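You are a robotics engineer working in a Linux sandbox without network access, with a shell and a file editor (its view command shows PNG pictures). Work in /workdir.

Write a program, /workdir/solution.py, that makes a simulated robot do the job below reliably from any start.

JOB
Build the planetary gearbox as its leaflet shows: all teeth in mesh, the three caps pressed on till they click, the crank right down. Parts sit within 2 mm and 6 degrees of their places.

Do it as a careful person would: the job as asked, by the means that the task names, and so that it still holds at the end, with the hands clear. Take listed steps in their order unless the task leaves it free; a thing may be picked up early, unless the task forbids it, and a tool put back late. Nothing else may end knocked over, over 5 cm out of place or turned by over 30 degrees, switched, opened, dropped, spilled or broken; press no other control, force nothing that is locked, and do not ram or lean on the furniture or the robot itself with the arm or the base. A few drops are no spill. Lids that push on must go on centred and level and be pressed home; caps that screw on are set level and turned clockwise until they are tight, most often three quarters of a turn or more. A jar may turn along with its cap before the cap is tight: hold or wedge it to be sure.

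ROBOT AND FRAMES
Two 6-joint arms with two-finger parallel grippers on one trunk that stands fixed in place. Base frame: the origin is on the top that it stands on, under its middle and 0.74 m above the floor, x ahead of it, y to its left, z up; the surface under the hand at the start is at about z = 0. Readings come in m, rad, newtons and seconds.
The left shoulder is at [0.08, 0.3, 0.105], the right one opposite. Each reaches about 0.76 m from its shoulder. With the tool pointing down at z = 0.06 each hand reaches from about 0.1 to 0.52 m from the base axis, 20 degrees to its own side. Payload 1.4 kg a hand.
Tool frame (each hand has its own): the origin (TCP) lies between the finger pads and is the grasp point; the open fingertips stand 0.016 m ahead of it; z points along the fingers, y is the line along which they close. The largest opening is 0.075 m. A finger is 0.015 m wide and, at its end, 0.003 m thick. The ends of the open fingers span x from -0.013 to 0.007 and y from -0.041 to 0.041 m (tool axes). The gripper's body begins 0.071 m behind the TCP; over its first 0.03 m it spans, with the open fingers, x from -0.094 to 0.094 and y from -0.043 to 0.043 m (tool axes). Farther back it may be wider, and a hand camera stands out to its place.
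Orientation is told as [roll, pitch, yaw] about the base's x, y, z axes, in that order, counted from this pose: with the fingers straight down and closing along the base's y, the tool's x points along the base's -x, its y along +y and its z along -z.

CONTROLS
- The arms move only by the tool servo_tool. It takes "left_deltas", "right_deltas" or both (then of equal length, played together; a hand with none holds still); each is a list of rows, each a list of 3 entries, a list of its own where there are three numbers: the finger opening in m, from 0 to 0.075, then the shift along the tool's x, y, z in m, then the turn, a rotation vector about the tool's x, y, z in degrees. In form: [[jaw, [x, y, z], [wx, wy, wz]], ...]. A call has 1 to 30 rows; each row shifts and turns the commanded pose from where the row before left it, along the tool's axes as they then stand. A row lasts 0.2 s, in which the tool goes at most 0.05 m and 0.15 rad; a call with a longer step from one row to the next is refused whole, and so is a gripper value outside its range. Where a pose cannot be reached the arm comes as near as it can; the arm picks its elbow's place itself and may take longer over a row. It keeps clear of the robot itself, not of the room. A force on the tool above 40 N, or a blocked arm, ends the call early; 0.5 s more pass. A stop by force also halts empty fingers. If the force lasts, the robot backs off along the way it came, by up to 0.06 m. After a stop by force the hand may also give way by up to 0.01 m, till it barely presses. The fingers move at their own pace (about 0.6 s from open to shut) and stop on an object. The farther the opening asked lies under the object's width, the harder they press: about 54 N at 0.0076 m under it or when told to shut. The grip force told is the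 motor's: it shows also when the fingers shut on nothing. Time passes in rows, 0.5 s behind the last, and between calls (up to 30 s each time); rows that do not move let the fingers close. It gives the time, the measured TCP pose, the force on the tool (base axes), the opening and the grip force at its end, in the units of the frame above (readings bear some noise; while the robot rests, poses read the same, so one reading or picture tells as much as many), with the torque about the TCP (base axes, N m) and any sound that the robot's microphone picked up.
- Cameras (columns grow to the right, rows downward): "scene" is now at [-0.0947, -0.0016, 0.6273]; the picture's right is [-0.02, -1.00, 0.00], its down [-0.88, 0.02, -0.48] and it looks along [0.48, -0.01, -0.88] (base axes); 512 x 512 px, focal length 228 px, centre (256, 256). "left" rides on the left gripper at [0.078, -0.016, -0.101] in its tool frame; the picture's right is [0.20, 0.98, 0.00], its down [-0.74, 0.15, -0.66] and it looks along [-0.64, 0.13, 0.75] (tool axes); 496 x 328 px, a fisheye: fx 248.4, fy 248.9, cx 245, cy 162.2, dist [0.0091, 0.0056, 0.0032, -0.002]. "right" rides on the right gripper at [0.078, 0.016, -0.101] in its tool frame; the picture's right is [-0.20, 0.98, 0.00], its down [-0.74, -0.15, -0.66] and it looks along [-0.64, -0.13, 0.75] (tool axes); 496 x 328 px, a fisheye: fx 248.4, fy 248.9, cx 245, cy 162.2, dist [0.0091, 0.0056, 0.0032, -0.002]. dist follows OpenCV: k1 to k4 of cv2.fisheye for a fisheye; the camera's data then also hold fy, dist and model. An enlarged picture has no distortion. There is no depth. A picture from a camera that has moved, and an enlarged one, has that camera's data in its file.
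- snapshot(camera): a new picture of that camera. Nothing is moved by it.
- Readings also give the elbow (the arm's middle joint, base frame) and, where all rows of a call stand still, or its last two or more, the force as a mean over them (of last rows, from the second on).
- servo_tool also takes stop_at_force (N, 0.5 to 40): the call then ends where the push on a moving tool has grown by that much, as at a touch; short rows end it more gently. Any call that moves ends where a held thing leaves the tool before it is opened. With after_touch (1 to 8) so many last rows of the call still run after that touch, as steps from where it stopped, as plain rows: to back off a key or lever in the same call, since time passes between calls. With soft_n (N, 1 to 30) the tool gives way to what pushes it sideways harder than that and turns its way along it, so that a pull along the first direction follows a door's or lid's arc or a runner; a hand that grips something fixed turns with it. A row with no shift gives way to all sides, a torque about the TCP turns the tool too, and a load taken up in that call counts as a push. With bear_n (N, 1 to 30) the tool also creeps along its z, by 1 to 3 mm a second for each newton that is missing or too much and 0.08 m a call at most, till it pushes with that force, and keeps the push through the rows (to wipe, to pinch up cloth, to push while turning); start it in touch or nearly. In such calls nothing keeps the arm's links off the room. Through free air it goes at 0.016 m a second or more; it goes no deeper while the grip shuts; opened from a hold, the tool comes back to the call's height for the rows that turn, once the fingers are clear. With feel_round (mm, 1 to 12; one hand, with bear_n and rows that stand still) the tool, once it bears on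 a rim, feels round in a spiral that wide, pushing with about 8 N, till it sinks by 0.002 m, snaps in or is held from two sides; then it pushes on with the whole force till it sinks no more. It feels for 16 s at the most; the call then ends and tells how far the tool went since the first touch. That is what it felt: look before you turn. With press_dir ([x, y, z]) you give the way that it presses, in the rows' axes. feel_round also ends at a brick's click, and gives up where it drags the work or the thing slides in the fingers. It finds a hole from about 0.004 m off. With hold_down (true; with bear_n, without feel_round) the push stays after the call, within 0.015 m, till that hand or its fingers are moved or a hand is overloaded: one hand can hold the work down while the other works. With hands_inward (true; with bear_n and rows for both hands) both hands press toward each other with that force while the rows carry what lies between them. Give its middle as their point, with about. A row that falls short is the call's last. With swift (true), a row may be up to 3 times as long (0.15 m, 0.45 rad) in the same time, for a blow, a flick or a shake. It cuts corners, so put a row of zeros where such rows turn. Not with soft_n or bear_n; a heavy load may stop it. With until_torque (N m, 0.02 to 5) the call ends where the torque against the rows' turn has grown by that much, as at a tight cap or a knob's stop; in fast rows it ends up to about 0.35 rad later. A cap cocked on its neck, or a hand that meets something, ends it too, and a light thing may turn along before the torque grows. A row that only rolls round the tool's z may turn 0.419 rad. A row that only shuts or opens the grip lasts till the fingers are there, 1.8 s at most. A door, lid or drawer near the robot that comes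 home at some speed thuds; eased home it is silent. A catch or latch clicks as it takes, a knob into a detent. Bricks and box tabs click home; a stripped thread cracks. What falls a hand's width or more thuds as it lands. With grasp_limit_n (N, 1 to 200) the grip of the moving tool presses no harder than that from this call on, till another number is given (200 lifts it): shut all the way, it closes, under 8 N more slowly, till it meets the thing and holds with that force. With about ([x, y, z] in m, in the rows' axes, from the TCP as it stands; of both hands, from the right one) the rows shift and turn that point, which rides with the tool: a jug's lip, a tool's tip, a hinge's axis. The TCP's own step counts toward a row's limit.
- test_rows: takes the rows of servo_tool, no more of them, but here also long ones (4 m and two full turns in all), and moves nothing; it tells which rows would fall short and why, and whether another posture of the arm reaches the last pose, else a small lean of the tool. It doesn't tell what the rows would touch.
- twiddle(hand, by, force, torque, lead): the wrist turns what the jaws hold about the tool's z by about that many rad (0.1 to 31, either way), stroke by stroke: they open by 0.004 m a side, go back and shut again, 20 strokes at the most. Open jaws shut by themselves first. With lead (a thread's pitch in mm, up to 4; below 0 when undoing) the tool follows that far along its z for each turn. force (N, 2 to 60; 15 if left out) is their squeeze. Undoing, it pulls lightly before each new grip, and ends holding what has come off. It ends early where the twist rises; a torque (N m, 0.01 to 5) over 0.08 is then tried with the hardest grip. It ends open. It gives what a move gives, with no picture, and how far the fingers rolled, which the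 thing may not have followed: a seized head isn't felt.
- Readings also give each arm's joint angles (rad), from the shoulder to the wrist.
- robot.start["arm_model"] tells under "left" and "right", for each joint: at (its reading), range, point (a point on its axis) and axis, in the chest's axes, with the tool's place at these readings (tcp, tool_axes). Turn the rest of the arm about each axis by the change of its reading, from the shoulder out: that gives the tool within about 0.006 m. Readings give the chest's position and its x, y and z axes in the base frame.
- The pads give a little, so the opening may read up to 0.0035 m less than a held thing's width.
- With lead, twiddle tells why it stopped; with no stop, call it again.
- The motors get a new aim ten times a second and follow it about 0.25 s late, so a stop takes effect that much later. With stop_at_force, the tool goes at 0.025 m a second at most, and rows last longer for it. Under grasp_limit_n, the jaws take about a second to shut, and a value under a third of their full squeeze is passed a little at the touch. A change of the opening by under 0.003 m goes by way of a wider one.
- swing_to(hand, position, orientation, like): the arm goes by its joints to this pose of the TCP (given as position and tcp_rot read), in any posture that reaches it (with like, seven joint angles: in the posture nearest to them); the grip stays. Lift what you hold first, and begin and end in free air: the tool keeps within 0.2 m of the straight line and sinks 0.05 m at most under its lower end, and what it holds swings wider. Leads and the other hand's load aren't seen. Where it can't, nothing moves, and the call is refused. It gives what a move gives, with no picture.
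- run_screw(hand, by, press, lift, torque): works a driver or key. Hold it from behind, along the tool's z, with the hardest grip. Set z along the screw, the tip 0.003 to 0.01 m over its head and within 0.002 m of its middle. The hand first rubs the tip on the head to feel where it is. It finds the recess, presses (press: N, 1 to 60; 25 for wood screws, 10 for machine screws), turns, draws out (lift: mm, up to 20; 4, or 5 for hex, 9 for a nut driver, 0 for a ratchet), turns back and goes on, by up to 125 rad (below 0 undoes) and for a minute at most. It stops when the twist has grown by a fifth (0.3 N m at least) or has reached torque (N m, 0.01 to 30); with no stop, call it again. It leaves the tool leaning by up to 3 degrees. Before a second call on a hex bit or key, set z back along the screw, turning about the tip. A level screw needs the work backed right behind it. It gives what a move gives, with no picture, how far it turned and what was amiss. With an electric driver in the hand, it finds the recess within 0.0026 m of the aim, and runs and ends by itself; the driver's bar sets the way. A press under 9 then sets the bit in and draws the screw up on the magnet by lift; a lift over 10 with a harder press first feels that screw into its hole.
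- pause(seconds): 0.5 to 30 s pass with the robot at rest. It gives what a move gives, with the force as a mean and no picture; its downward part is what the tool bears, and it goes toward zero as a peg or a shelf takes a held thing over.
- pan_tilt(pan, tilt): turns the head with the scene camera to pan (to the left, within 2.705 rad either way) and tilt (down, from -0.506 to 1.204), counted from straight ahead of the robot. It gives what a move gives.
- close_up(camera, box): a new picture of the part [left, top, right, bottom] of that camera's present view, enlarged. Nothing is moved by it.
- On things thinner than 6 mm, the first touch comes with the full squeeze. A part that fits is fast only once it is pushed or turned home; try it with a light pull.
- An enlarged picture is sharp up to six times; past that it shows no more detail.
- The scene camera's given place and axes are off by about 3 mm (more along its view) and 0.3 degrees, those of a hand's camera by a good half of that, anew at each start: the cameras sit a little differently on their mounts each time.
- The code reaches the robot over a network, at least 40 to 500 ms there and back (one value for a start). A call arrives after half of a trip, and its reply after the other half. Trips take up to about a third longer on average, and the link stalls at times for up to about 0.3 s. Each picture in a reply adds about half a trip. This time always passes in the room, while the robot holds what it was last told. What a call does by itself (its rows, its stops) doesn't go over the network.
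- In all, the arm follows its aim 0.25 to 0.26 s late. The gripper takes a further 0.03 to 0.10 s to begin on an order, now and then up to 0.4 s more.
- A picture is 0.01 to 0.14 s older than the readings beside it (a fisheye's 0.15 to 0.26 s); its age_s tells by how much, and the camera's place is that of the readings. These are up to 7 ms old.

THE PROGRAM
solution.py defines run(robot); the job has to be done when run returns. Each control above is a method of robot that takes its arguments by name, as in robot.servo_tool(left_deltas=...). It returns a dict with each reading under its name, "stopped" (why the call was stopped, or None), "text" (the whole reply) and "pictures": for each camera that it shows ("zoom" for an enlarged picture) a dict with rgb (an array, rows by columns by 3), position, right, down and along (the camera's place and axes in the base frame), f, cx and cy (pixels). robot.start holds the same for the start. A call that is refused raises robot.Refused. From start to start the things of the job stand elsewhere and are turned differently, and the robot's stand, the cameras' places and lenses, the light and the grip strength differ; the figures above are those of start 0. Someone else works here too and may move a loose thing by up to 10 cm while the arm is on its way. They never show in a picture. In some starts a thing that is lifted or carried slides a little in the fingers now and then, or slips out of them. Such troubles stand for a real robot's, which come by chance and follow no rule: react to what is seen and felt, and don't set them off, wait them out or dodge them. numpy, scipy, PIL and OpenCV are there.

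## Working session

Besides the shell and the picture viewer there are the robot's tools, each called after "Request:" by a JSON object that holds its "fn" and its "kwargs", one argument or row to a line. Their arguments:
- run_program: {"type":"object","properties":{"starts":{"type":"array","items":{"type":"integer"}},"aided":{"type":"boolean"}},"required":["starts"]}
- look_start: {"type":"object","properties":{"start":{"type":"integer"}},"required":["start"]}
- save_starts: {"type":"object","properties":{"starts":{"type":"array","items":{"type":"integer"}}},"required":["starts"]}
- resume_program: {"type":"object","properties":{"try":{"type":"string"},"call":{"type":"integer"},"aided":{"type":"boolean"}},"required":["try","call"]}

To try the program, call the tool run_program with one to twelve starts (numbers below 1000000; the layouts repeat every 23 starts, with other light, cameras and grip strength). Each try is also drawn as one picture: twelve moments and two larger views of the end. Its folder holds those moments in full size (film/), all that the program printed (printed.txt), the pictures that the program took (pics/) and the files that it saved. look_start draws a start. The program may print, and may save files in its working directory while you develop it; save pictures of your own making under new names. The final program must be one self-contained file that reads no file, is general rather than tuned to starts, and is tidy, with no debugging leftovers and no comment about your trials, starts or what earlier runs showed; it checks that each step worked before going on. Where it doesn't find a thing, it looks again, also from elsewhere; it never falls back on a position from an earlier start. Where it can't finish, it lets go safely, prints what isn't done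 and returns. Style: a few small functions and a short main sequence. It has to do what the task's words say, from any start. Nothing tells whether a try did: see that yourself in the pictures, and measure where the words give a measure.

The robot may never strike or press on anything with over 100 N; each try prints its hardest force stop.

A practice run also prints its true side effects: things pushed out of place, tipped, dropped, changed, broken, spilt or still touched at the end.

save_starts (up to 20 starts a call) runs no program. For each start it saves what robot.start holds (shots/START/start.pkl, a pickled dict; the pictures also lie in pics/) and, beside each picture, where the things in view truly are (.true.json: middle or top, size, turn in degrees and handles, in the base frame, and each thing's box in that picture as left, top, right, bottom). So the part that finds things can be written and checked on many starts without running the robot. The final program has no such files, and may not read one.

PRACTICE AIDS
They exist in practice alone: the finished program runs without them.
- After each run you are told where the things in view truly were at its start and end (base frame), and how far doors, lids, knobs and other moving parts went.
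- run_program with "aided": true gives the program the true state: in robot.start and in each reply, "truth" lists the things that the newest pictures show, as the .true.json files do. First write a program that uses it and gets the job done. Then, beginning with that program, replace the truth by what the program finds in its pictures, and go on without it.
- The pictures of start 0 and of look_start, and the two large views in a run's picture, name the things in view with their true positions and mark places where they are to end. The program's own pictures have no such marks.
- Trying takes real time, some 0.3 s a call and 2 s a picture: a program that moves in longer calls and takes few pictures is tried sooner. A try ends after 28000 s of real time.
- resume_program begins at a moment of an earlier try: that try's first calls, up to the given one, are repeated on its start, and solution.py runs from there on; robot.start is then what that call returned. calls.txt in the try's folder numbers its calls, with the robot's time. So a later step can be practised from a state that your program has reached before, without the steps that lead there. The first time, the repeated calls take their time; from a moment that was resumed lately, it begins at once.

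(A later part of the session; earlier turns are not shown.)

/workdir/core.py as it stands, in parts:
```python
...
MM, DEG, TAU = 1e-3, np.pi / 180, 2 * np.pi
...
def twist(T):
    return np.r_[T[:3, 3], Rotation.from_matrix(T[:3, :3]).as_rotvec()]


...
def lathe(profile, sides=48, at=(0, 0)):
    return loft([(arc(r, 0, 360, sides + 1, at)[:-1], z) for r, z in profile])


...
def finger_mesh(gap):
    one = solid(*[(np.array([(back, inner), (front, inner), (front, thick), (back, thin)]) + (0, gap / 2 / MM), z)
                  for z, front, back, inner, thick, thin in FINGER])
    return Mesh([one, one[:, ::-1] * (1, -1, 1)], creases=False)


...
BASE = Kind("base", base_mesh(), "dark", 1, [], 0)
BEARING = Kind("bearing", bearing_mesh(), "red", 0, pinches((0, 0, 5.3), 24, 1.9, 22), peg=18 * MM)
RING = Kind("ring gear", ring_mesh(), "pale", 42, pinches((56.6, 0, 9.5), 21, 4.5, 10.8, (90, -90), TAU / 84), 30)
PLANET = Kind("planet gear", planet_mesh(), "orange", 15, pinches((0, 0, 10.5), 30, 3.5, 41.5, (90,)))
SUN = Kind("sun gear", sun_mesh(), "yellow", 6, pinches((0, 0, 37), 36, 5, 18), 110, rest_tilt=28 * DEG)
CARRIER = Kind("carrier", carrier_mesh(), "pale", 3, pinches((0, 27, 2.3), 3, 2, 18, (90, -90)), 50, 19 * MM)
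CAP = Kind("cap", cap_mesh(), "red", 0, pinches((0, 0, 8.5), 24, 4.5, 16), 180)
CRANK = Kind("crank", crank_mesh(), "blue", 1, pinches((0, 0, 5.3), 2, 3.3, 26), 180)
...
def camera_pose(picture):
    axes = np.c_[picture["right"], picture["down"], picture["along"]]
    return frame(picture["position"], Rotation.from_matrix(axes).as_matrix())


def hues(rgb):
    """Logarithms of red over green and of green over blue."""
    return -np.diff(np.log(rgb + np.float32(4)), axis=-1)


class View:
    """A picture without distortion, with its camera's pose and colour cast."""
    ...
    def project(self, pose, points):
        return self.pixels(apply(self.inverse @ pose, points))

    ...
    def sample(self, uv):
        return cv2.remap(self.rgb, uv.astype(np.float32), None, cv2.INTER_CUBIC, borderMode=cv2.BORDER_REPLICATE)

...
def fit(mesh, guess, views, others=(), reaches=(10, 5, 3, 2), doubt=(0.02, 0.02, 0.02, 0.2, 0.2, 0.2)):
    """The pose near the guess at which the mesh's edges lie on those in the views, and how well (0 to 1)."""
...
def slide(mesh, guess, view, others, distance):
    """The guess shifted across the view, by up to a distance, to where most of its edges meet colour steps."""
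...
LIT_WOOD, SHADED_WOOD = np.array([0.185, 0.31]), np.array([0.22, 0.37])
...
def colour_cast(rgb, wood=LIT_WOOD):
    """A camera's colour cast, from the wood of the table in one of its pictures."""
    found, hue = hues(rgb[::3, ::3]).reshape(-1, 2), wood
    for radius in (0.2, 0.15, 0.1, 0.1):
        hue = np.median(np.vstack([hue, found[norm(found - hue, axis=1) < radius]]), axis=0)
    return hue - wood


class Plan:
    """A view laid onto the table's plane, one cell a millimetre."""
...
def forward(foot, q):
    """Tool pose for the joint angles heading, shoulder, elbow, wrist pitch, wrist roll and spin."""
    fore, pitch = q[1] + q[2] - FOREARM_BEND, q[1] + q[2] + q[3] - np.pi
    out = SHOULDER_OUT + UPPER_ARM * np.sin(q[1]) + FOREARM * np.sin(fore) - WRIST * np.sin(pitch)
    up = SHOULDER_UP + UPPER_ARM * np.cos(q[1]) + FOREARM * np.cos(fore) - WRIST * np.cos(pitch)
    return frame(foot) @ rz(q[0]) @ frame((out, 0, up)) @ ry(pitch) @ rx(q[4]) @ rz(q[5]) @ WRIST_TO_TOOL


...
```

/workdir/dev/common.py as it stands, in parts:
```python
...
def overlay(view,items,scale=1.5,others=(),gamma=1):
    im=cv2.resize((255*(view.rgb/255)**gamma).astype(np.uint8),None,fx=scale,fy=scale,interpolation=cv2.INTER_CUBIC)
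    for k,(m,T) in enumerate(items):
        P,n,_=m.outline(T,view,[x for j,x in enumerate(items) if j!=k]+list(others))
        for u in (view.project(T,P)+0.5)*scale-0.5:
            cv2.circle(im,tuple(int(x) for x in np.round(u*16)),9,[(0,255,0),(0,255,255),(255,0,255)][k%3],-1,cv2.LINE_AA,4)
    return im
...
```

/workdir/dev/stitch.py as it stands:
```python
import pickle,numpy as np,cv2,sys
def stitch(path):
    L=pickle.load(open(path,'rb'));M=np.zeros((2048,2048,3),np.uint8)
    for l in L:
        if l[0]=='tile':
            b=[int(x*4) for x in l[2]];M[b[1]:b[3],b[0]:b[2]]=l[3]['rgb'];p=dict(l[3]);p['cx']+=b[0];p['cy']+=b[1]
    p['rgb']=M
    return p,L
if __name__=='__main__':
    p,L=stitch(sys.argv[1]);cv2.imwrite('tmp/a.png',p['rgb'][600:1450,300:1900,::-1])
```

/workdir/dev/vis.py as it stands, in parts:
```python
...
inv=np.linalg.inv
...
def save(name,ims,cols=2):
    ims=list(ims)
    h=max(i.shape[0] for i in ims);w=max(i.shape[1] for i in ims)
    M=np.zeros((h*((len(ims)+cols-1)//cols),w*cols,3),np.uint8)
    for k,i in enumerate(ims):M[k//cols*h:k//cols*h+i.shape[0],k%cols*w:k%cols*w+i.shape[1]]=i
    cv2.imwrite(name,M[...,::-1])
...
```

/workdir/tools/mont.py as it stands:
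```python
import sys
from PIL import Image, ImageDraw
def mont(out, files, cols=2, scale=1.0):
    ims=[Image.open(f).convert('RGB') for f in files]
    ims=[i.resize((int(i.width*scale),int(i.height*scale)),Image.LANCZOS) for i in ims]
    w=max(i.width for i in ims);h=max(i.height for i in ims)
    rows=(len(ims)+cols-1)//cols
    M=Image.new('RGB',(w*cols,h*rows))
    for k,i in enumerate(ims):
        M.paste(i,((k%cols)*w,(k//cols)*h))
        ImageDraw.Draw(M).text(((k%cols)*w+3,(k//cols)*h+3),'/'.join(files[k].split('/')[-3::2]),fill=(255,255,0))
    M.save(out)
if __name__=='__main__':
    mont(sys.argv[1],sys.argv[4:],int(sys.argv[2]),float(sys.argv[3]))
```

View /workdir/tmp/a.png

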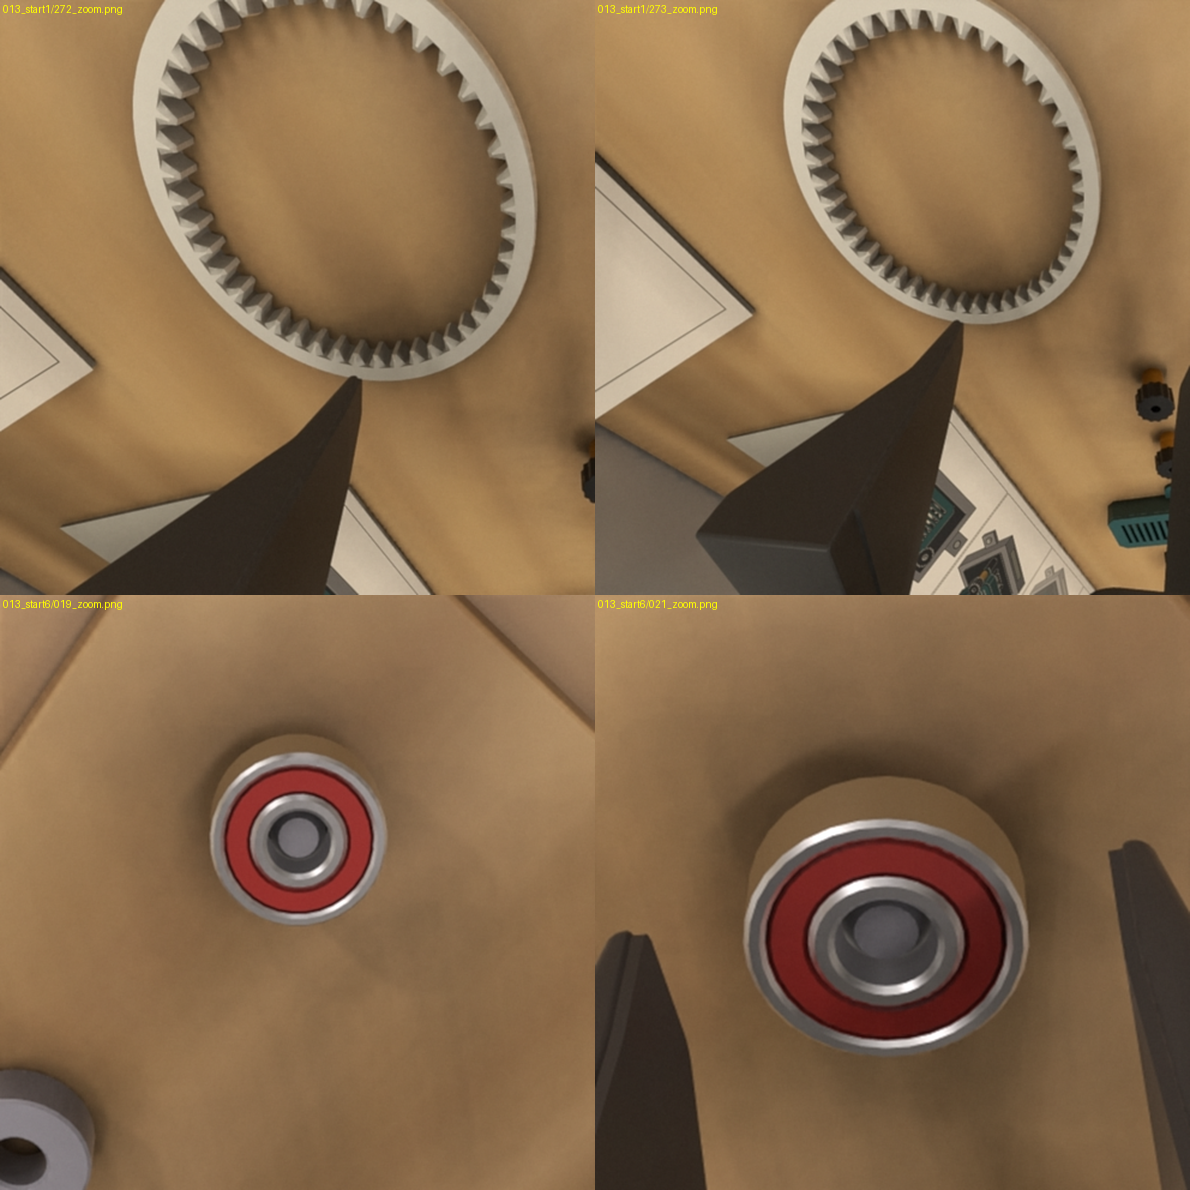

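```bash
cd /workdir && cat >> dev/common.py <<'E'

KINDS={k.name:k for k in (BASE,BEARING,RING,PLANET,SUN,CARRIER,CAP,CRANK)}
def looks(run):
    out=[]
    with open(f'/workdir/runs/{run}/looks.pkl','rb') as f:
        while True:
            try: out.append(pickle.load(f))
            except Exception: break
    return {l['n']:l for l in out}
def views_of(l):
    return [View(dict(rgb=cv2.imdecode(p,1),f=f,cx=c[0]+.5,cy=c[1]+.5),T,cast) for p,f,c,T,cast in l['views']]
def screens_of(l):
    return [(finger_mesh(l['gap']),l['tool'])]+[(KINDS[n].mesh,T) for n,T in l['others'] if norm(T[:3,3]-l['guess'][:3,3])<.2]
def pic(path):
    d=json.load(open(path.replace('.png','.json')));d['rgb']=cv2.imread(path)[...,::-1].copy()
    return d
E
cat runs/013_start1/pics/272_zoom.json | head -c 900; echo
cat > tmp/t.py <<'E'
import sys;sys.path.insert(0,'dev')
from common import *
p=pic('runs/013_start1/pics/272_zoom.png');cast=colour_cast(pic('runs/013_start1/pics/000_left.png')['rgb'],SHADED_WOOD)
v=View(p,camera_pose(p),cast);pl=Plan(v);print(cast)
for (x,y) in [(120,100),(440,170),(300,310),(280,150)]:print(p['rgb'][y,x],hues(np.float32(p['rgb'][y,x]))-cast)
ims=[np.dstack([np.uint8(pl.masks['pale'][400:600,960:1160])*255]*3)]
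L=looks('013_start6');l=L[1];V=views_of(l);S=screens_of(l)
g=slide(BEARING.mesh,l['guess'],V[0],S,8*MM);f=fit(BEARING.mesh,g,V,S);print(f.score,twist(inv(l['guess'])@f.pose)*1e3)
ims+=[overlay(V[0],[(BEARING.mesh,T)],1.2,S) for T in (l['guess'],g,f.pose)]
save('tmp/a.png',ims,2)
E
python3 tmp/t.py
```

```text
{"position": [0.3085, 0.2585, 0.2007], "right": [-0.9185, 0.3952, -0.002], "down": [0.2987, 0.6974, 0.6514], "along": [0.2589, 0.5979, -0.7586], "f": 429.7, "cx": 428.7, "cy": 404.0, "age_s": 0.23}
[0.03 0.04]
[209 197 175] [0.03 0.07]
[175 165 146] [0.03 0.08]
[147 138 119] [0.03 0.1 ]
[159 123  80] [0.22 0.37]
0.4440727666312399 [ 1.47 -2.05 -1.59 -3.94 -2.25  2.67]
```

View /workdir/tmp/a.png

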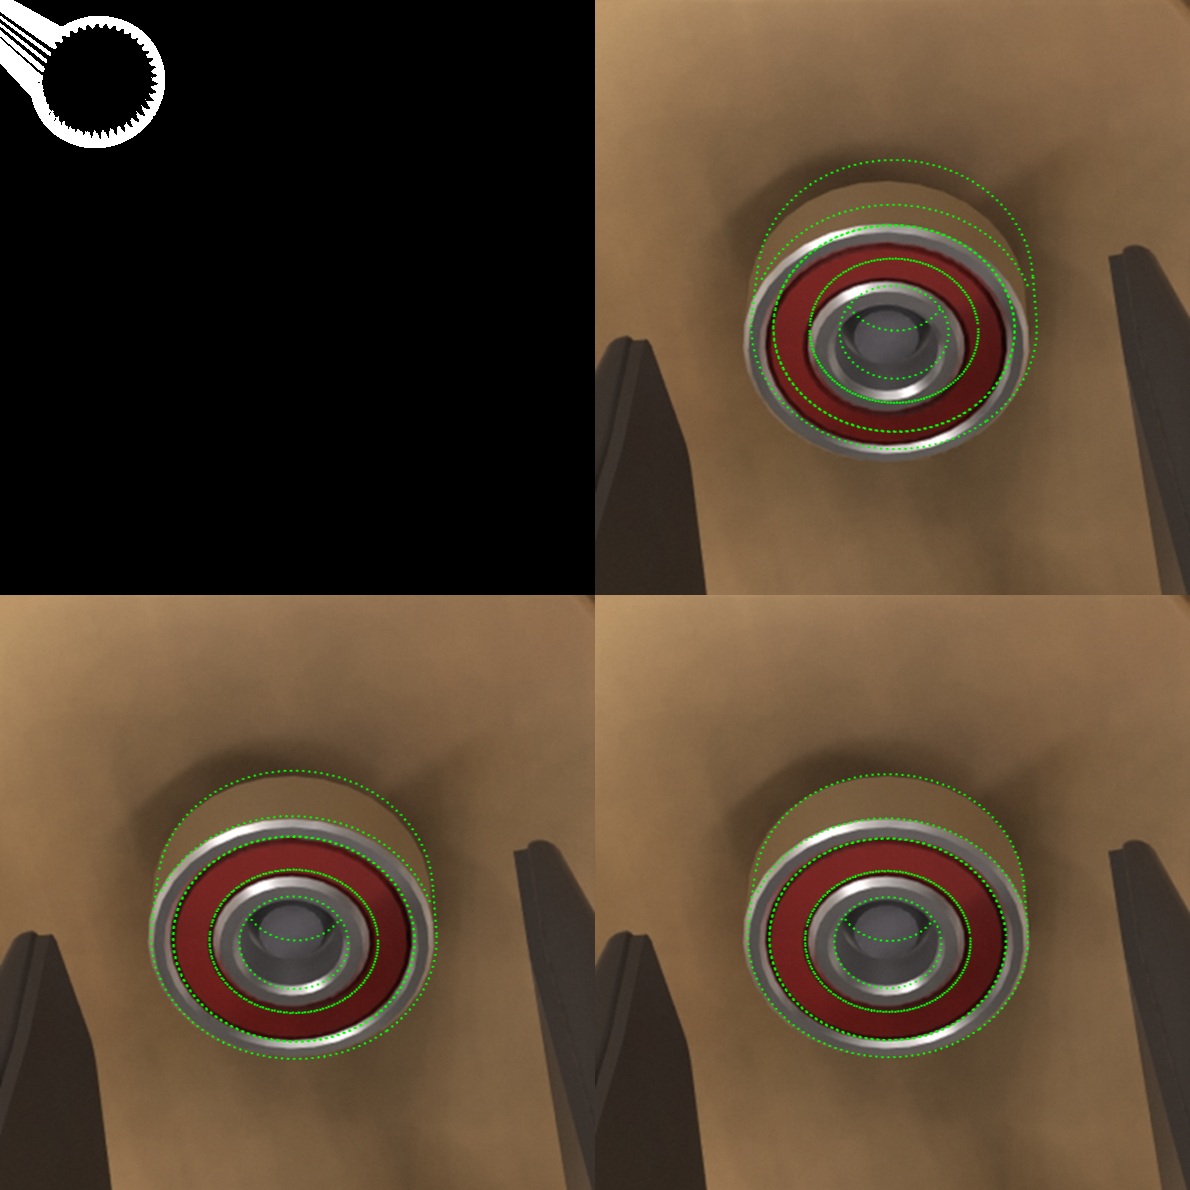

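```bash
cd /workdir && ls runs/013_start1/film; python3 tools/mont.py tmp/a.png 3 0.85 runs/013_start1/pics/000_scene.png runs/013_start1/pics/000_right.png $(ls runs/013_start1/film/* | sed -n '2p') shots/5/pics/000_scene.png shots/10/pics/000_scene.png shots/10/pics/000_right.png
cat > tmp/t.py <<'E'
import sys;sys.path.insert(0,'dev')
from common import *
for run,n in (('013_start6',1),('013_start1',1),('013_start1',2),('013_start1',8),('013_start1',81)):
    l=looks(run)[n];V=views_of(l);S=screens_of(l)
    if l['kind']!='bearing':print(n,l['kind']);continue
    T=fit(BEARING.mesh,slide(BEARING.mesh,l['guess'],V[0],S,8*MM),V,S).pose
    r=np.arange(3,12,.05);P=lathe([(x,7) for x in r],90)
    c=V[0].sample(V[0].project(T,P));g=norm(c[4:]-c[:-4],axis=2).mean(1)
    print(n,[(round(r[i+2],2),int(g[i])) for i in range(1,len(g)-1) if g[i]>g[i-1] and g[i]>g[i+1] and g[i]>12])
E
python3 tmp/t.py
```

```text
00_0s.png
01_35s.png
02_53s.png
03_76s.png
04_95s.png
05_111s.png
06_132s.png
07_156s.png
08_184s.png
09_229s.png
10_269s.png
11_307s.png
1 [(np.float64(3.95), 62), (np.float64(4.85), 33), (np.float64(5.2), 29), (np.float64(6.05), 83), (np.float64(8.95), 26), (np.float64(9.3), 83), (np.float64(10.2), 37), (np.float64(11.0), 52)]
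1 [(np.float64(3.85), 36), (np.float64(4.4), 29), (np.float64(4.7), 29), (np.float64(5.5), 43), (np.float64(5.75), 33), (np.float64(6.4), 66), (np.float64(6.75), 23), (np.float64(8.9), 20), (np.float64(9.35), 68), (np.float64(9.75), 35), (np.float64(10.1), 34), (np.float64(10.65), 46), (np.float64(10.9), 34), (np.float64(11.3), 32), (np.float64(11.45), 30)]
2 [(np.float64(3.8), 40), (np.float64(4.65), 37), (np.float64(5.55), 44), (np.float64(6.45), 63), (np.float64(6.8), 22), (np.float64(8.9), 19), (np.float64(9.35), 67), (np.float64(9.85), 29), (np.float64(10.05), 38), (np.float64(10.7), 47), (np.float64(10.9), 49), (np.float64(11.25), 28), (np.float64(11.5), 29)]
8 [(np.float64(3.95), 93), (np.float64(4.3), 65), (np.float64(5.7), 48), (np.float64(6.05), 113), (np.float64(6.45), 71), (np.float64(8.9), 63), (np.float64(9.3), 113), (np.float64(9.95), 36), (np.float64(10.35), 30), (np.float64(11.0), 119)]
81 [(np.float64(3.7), 12), (np.float64(3.95), 170), (np.float64(4.4), 30), (np.float64(4.65), 58), (np.float64(5.4), 59), (np.float64(6.0), 166), (np.float64(6.45), 70), (np.float64(8.9), 79), (np.float64(9.3), 176), (np.float64(9.85), 54), (np.float64(10.5), 52), (np.float64(11.0), 156), (np.float64(11.25), 15)]
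```

View /workdir/tmp/a.png

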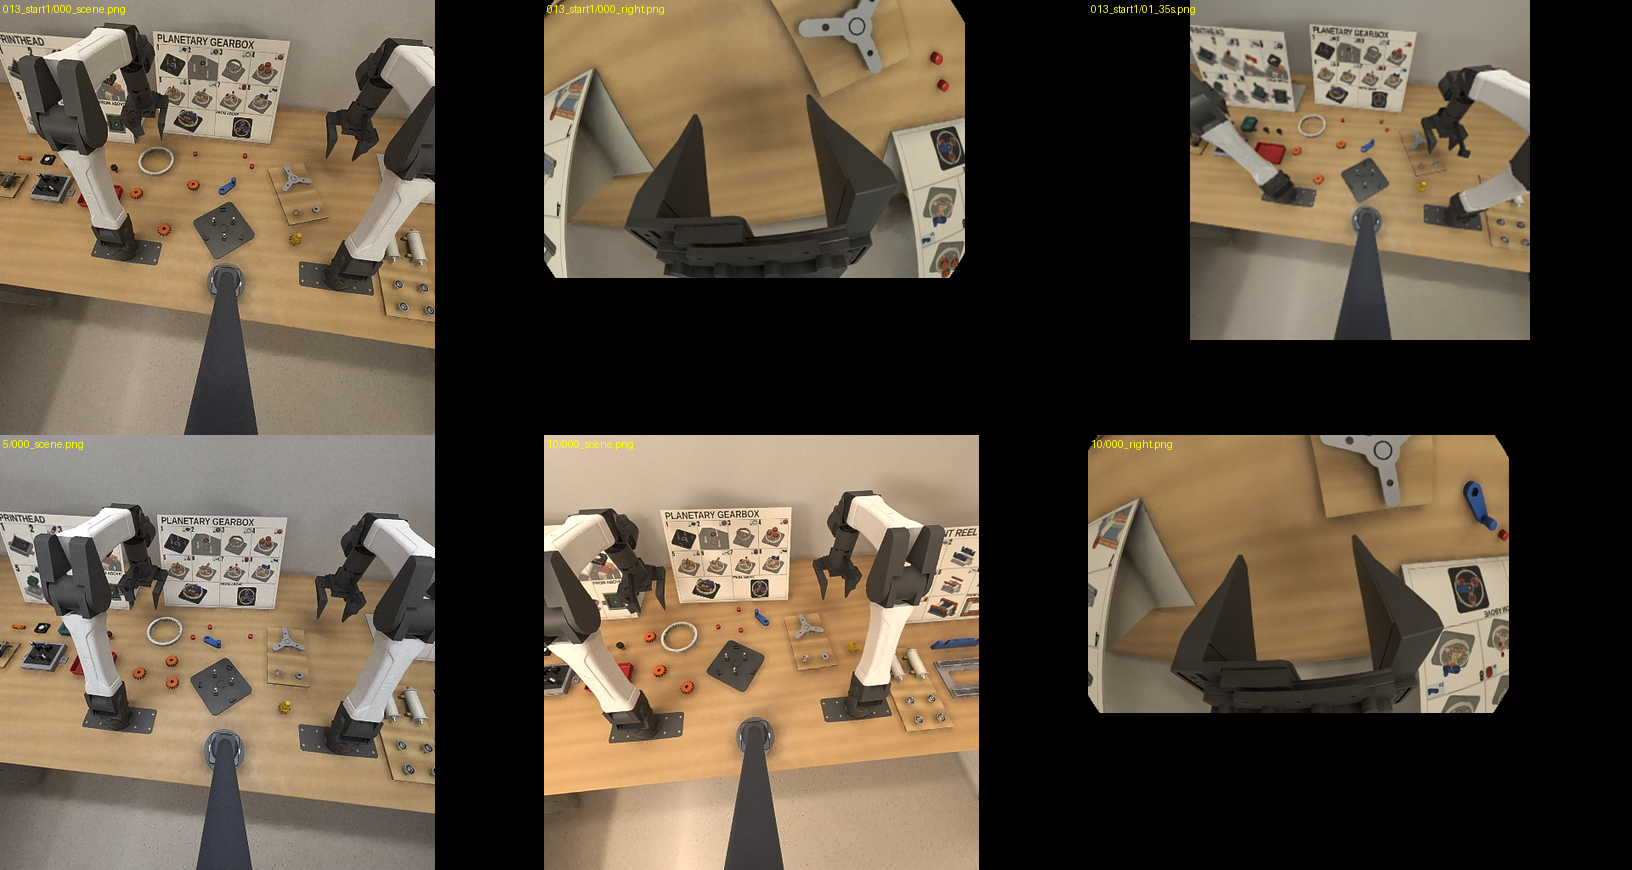

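```bash
cd /workdir && cat > tmp/t.py <<'E'
import sys;sys.path.insert(0,'dev')
from common import *
def ground(p,u,v):
    d=np.array([(u-p['cx'])/p['f'],(v-p['cy'])/p['f']])
    if 'dist' in p:d=d/norm(d)*np.tan(norm(d))
    T=camera_pose(p);r=T[:3,:3]@np.r_[d,1];g=T[:3,3]-r*T[2,3]/r[2];return g,norm(g[:2]-(.06,-.3))
p=pic('runs/013_start1/pics/000_right.png');print(ground(p,60,82),ground(p,128,195))
p=pic('runs/013_start1/pics/000_scene.png');print(ground(p,445,183))
p=pic('shots/10/pics/000_right.png');print(ground(p,61,76))
for q in [(0,.4,1.25),(0,0,1.7),(0,-.25,1.95),(0,-.5,2.0)]:
    print(q,forward(np.zeros(3),np.r_[q,1.45,0,0])[:3,2:].T)
E
python3 tmp/t.py; cat dev/t5.py dev/t6.py; cat runs/013_start1/printed.txt | head
```

```text
(array([ 0.34, -0.5 ,  0.  ]), np.float64(0.34534759625523515)) (array([ 0.52, -0.49,  0.  ]), np.float64(0.5029868164515465))
(array([ 0.53, -0.5 ,  0.  ]), np.float64(0.5126436037323335))
(array([ 0.34, -0.49,  0.  ]), np.float64(0.33721533687657074))
(0, 0.4, 1.25) [[ 0.04  0.   -1.  ]
 [ 0.34  0.    0.15]]
(0, 0, 1.7) [[-0.01  0.   -1.  ]
 [ 0.22  0.    0.16]]
(0, -0.25, 1.95) [[-0.01  0.   -1.  ]
 [ 0.16  0.    0.15]]
(0, -0.5, 2.0) [[ 0.19  0.   -0.98]
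 [ 0.14  0.    0.17]]
from common import *
class R:pass
for s in map(int,sys.argv[1:]):
    r=R();r.start=pickle.load(open(f'shots/{s%23}/start.pkl','rb'));b=Bench(r)
    p,L=stitch(f'runs/008_start{s}/log.pkl');v=View(p,camera_pose(p),colour_cast(p['rgb']))
    b.read(Plan(v),[st.kind for st in STEPS]);print(s,len(b.loose),len(b.clutter),[p.kind.name for p in b.loose if p.floor is None],b.arms[0].cast,b.arms[1].cast)
    o=[];t0=time.time()
    for st in STEPS:
        part=[p for p in b.loose if p.kind is st.kind][0]
        for k in range(3):
            m=direct_move(b,part,st,b.obstacles(part));d=not m
            if d:m=detour_move(b,part,st)
            a=m.arm;o.append('%s%s %s c%.1f l%.0f s%.0f/%.0f'%('>'*d,st.kind.name[:4],a.side[0],m.cost,180-tilt(m.grasp.pose)/DEG,a.solve(part.pose@m.grasp.pose)[5]/DEG,a.solve(m.goal@m.grasp.pose)[5]/DEG)+(' t%.0f %s'%(tilt(m.goal)/DEG,m.goal[:2,3]) if d else ''))
            part.pose=m.goal
            if not d:break
        b.loose.remove(part);b.fitted.append(part)
    print(' | '.join(o),'%.0fs'%(time.time()-t0))
from common import *
class R:
    def servo_tool(s,**k):
        rows=list(k.values())[0];print([(round(norm(r[1]),3),round(norm(r[2])*DEG,3)) for r in rows].__repr__().replace('np.float64',''));return dict(s.start,stopped=None)
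r=R();r.start=pickle.load(open(f'shots/1/start.pkl','rb'));b=Bench(r)
b.park(b.arms[1])
```

```bash
cd /workdir && cat dev/armchar2.py dev/char3.py dev/char2.py; cat runs/011_start2/printed.txt | head -50 | cut -c1-200
```

```text
import sys;sys.path[:0]=['.','dev']
from vis import *
from geo_base import base
from j import plot
import core,pickle
par=dict(cr=14.1,t=6.4,si=11.45,so=14.45,sz=9.3,pr=33.75,fr=8,fz=13.9,r1=5,z1=27.9,r1b=4.33,z1b=28.9,r2=3.4,z2=41.5,r2b=2.43,z2b=42.9,l0=55.9,l1=62.4,l1b=63.95,l2=67,lw=9,lz=13.9,lz1=17.7,lz2=20)
m=base(**par);m0=base(**par,only=True)
t,am,L=pickle.load(open('runs/005_start2/log.pkl','rb'))
W=frame([*t['centre'][:2],0.0021])@rz(np.radians(t['yaw']))
E=np.eye(4);mount=None;foot=np.array([.06,-.3,0]);X=[]
for tag,cam,cmd,pic,r in L[:60]:
    v=View(pic);q=(np.delete(r['right_joint angles'],2)-[0,0,0,0,np.pi/2,0])*[1,1,1,1,-1,-1];rd=core.forward(foot,q)
    if mount is None:mount=inv(rd)@v.pose
    rd2=v.pose@inv(mount)
    T=inv(E@v.pose)@W
    T,s=refine(m0,T,v,reaches=(30,20,10,5));T,s=refine(m,T,v,reaches=(3,2))
    true=W@inv(T)@inv(mount);E=true@inv(rd2)
    p=[0,0,0.08]
    X.append([apply(x,p) for x in(frame(*cmd),rd,rd2,true)])
X=np.array(X)*1e3;X-=X.mean(0)
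plot([x for j in range(3) for x in(('xyz'[j]+' cmd,read,true',[X[:,0,j],X[:,1,j],X[:,3,j]]),('true-read, true-campose',[X[:,3,j]-X[:,1,j],X[:,3,j]-X[:,2,j]]))],'tmp/a.png',260,750)
import pickle
def run(robot):
    h='right';foot=np.array([.06,-.3,0])
    st={'aim':backward(foot,read_tool(robot.start,h))};log=[]
    def play(qs,tag,jaw=0.075):
        Ts=[forward(foot,x) for x in [st['aim'],*qs]];st['aim']=qs[-1]
        rows=[[jaw,twist(inv(a)@b)[:3].tolist(),(twist(inv(a)@b)[3:]/DEG).tolist()] for a,b in zip(Ts,Ts[1:])]
        r=robot.servo_tool(**{h+'_deltas':rows})
        if r['stopped'] or 'reach' in r['text']:print(r['text'])
        q=(np.delete(r['right_joint angles'],2)-[0,0,0,0,np.pi/2,0])*[1,1,1,1,-1,-1]
        log.append((tag,qs[-1].copy(),q));return q
    q0=backward(foot,frame((0.35,-0.2,0.09))@FINGERS_DOWN)
    robot.swing_to(hand=h,position=[0.35,-0.2,0.09],orientation=[0,0,0]);st['aim']=q0
    d=np.array([6,13,-12,8,8,8])*1e-3
    for k in range(8):play([q0-3*d,q0-3*d,q0-1.5*d,q0,q0],'A')
    for k in range(20):q=q0+k*1e-3;play([q-3*d,q-3*d,q-1.5*d,q,q],'B')
    for k in range(20):q=q0+k*1e-3;play([q-4*d,q-4*d,q,q],'B2')
    for k in range(20):q=q0+k*1e-3;q=play([q+a*d for a in(3,-2.6,2.3,-2,1.8,-1.6,1.4,-1.2,1,-.7,0)],'D')
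    q=play([q],'x')
    for s in(1,-1):
      for a in np.arange(1,2.6,0.1):q=play([q,q+s*a*d,q],'C%d'%s)
    pickle.dump(log,open('log.pkl','wb'))
import pickle
def run(robot):
    h='right';foot=np.array([.06,-.3,0])
    st={'aim':backward(foot,read_tool(robot.start,h))};log=[]
    def rec(tag,r):
        log.append((tag,st['aim'].copy(),{k:v for k,v in r.items() if k not in('truth','pictures')}))
    def go(q,tag,hold=2,jaw=0.075):
        n=int(np.abs(q-st['aim']).sum()/0.1)+1
        Ts=[forward(foot,x) for x in np.linspace(st['aim'],q,n+1)];st['aim']=q
        rows=[[jaw,twist(inv(a)@b)[:3].tolist(),(twist(inv(a)@b)[3:]/DEG).tolist()] for a,b in zip(Ts,Ts[1:])]+[[jaw,[0,0,0],[0,0,0]]]*hold
        for i in range(0,len(rows),30):
            r=robot.servo_tool(**{h+'_deltas':rows[i:i+30]})
            if r['stopped'] or 'reach' in r['text']:print(r['text'])
        rec(tag,r)
    for rad,spin in((0.22,0),(0.33,1.2),(0.44,0)):
        q0=backward(foot,frame(foot)@rz(.5)@frame((rad,0,0.095))@rz(spin)@FINGERS_DOWN);q0[3]=min(q0[3],1.45)
        go(q0,'go')
        for s in(1,-1):
            go(q0-s*0.03*np.array([1,1,-1,1,1,1]),'big')
            for k in range(3):rec('wait',robot.pause(seconds=1.5))
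            for k in range(1,13):go(q0+s*(-0.03+0.004*k)*np.array([1,1,-1,1,1,1]),'step')
    q=backward(foot,frame((0.35,-0.2,0.11))@FINGERS_DOWN)
    r=robot.swing_to(hand=h,position=[0.35,-0.2,0.11],orientation=[0,0,0]);st['aim']=q;rec('swing',r);print(r['text'][:700])
    for s in(1,-1,1,-1):go(q+s*0.03*np.array([1,1,-1,1,1,1]),'big')
    pickle.dump(log,open('log.pkl','wb'))
```

```bash
cd /workdir && cat > tmp/t.py <<'E'
import pickle,numpy as np
np.set_printoptions(precision=1,suppress=True,linewidth=220)
L=pickle.load(open('runs/011_start2/log.pkl','rb'))
for tag in ('A','B','B2','D'):
    E=np.array([(q-a)*1e3 for t,a,q in L if t==tag]);print(tag,'std',E.std(0))
    for j in (1,3,4):print('  j',j+1,np.round(E[:,j]).astype(int))
for tag in('C1','C-1'):
    E=np.array([(q-a)*1e3 for t,a,q in L if t==tag]);print(tag);print(np.round(E.T).astype(int))
E
python3 tmp/t.py
```

```text
A std [1.7 2.  3.2 2.9 2.4 2.7]
  j 2 [-11 -13  -9 -11  -9  -6  -8 -11]
  j 4 [-6 -6 -4 -6 -6  1  1 -4]
  j 5 [ -7  -7 -10  -5  -2  -9  -9  -7]
B std [2.8 2.5 4.4 3.8 2.3 2.4]
  j 2 [ -8  -3 -10  -5  -8  -7  -8  -6 -10  -8  -9  -5  -7 -10  -1  -5 -10  -9  -6 -11]
  j 4 [  0   0  -9  -7  -4   0  -3   1  -3  -6  -7  -6  -2 -10   1   4   1   0   1   0]
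  j 5 [ -3  -6  -2  -1  -9 -10  -6  -7  -4  -5  -3  -6  -5  -4  -7  -6  -5  -6  -9  -3]
B2 std [2.4 3.  6.  4.2 2.2 3.2]
  j 2 [ -8 -10 -13  -9 -12 -14  -5  -6 -12 -10  -5  -8  -9 -10  -2 -10  -8  -7 -13 -11]
  j 4 [ 0 -1 -4 -2 -4 -5  6  8 -5 -4 -2 -6 -7 -1  3 -7  1  4  1  3]
  j 5 [ -7  -4  -7  -6  -6  -1  -4  -3 -10  -5  -5  -6  -5  -2  -5  -3  -9  -6  -2  -7]
D std [2.4 2.7 2.9 2.2 1.9 3.2]
  j 2 [ 3  9  6  5  4  3  4 -2  7  6  5  1  7  4  6  2  6  0  2  1]
  j 4 [0 2 5 5 3 5 4 3 6 6 4 4 5 1 8 0 6 7 1 3]
  j 5 [ 0  3  0 -3  0 -5 -1  2 -1 -4 -1  0 -1 -2 -2 -4 -2 -3 -2 -1]
C1
[[  0   1   2   2   0  -2   2   5   5   4   3   2   4   3   2   3]
 [  0   0   0   0   6   3   4   0   5   9   8   7   9  12  16  10]
 [  0  -2   0  -3  -9  -7  -3   0  -9 -12  -9 -12 -14 -18 -12 -16]
 [  0   4   3   4   5   5   4   0   7   8   6  10  12  12   6   8]
 [  1   0   0   2   0   0   2   2   1   4   3   4   3   4   2   3]
 [  0   3   2   4   5   5   2   3   4   2   3   4   5   5   5   6]]
C-1
[[  0   0   4  -2   0   2   2  -2   0   0   0   0   2   3   2   2]
 [  2   0   0  -2   0   0  -3   0   0   0   0  -2  -2  -1  -2  -5]
 [  0   0   0   0   2   5   2   2   2  -2   0   3   2   4   0   8]
 [  4   2   0   3  -2  -1   3   4  -4   2   2   0   1   0   2   0]
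 [  0  -2  -1  -2   0  -2  -3  -4  -5  -5  -6  -3  -5  -6  -5  -5]
 [  1   0  -1   0  -2  -2  -7  -5  -4  -5  -7  -5  -4 -10 -11  -8]]
```

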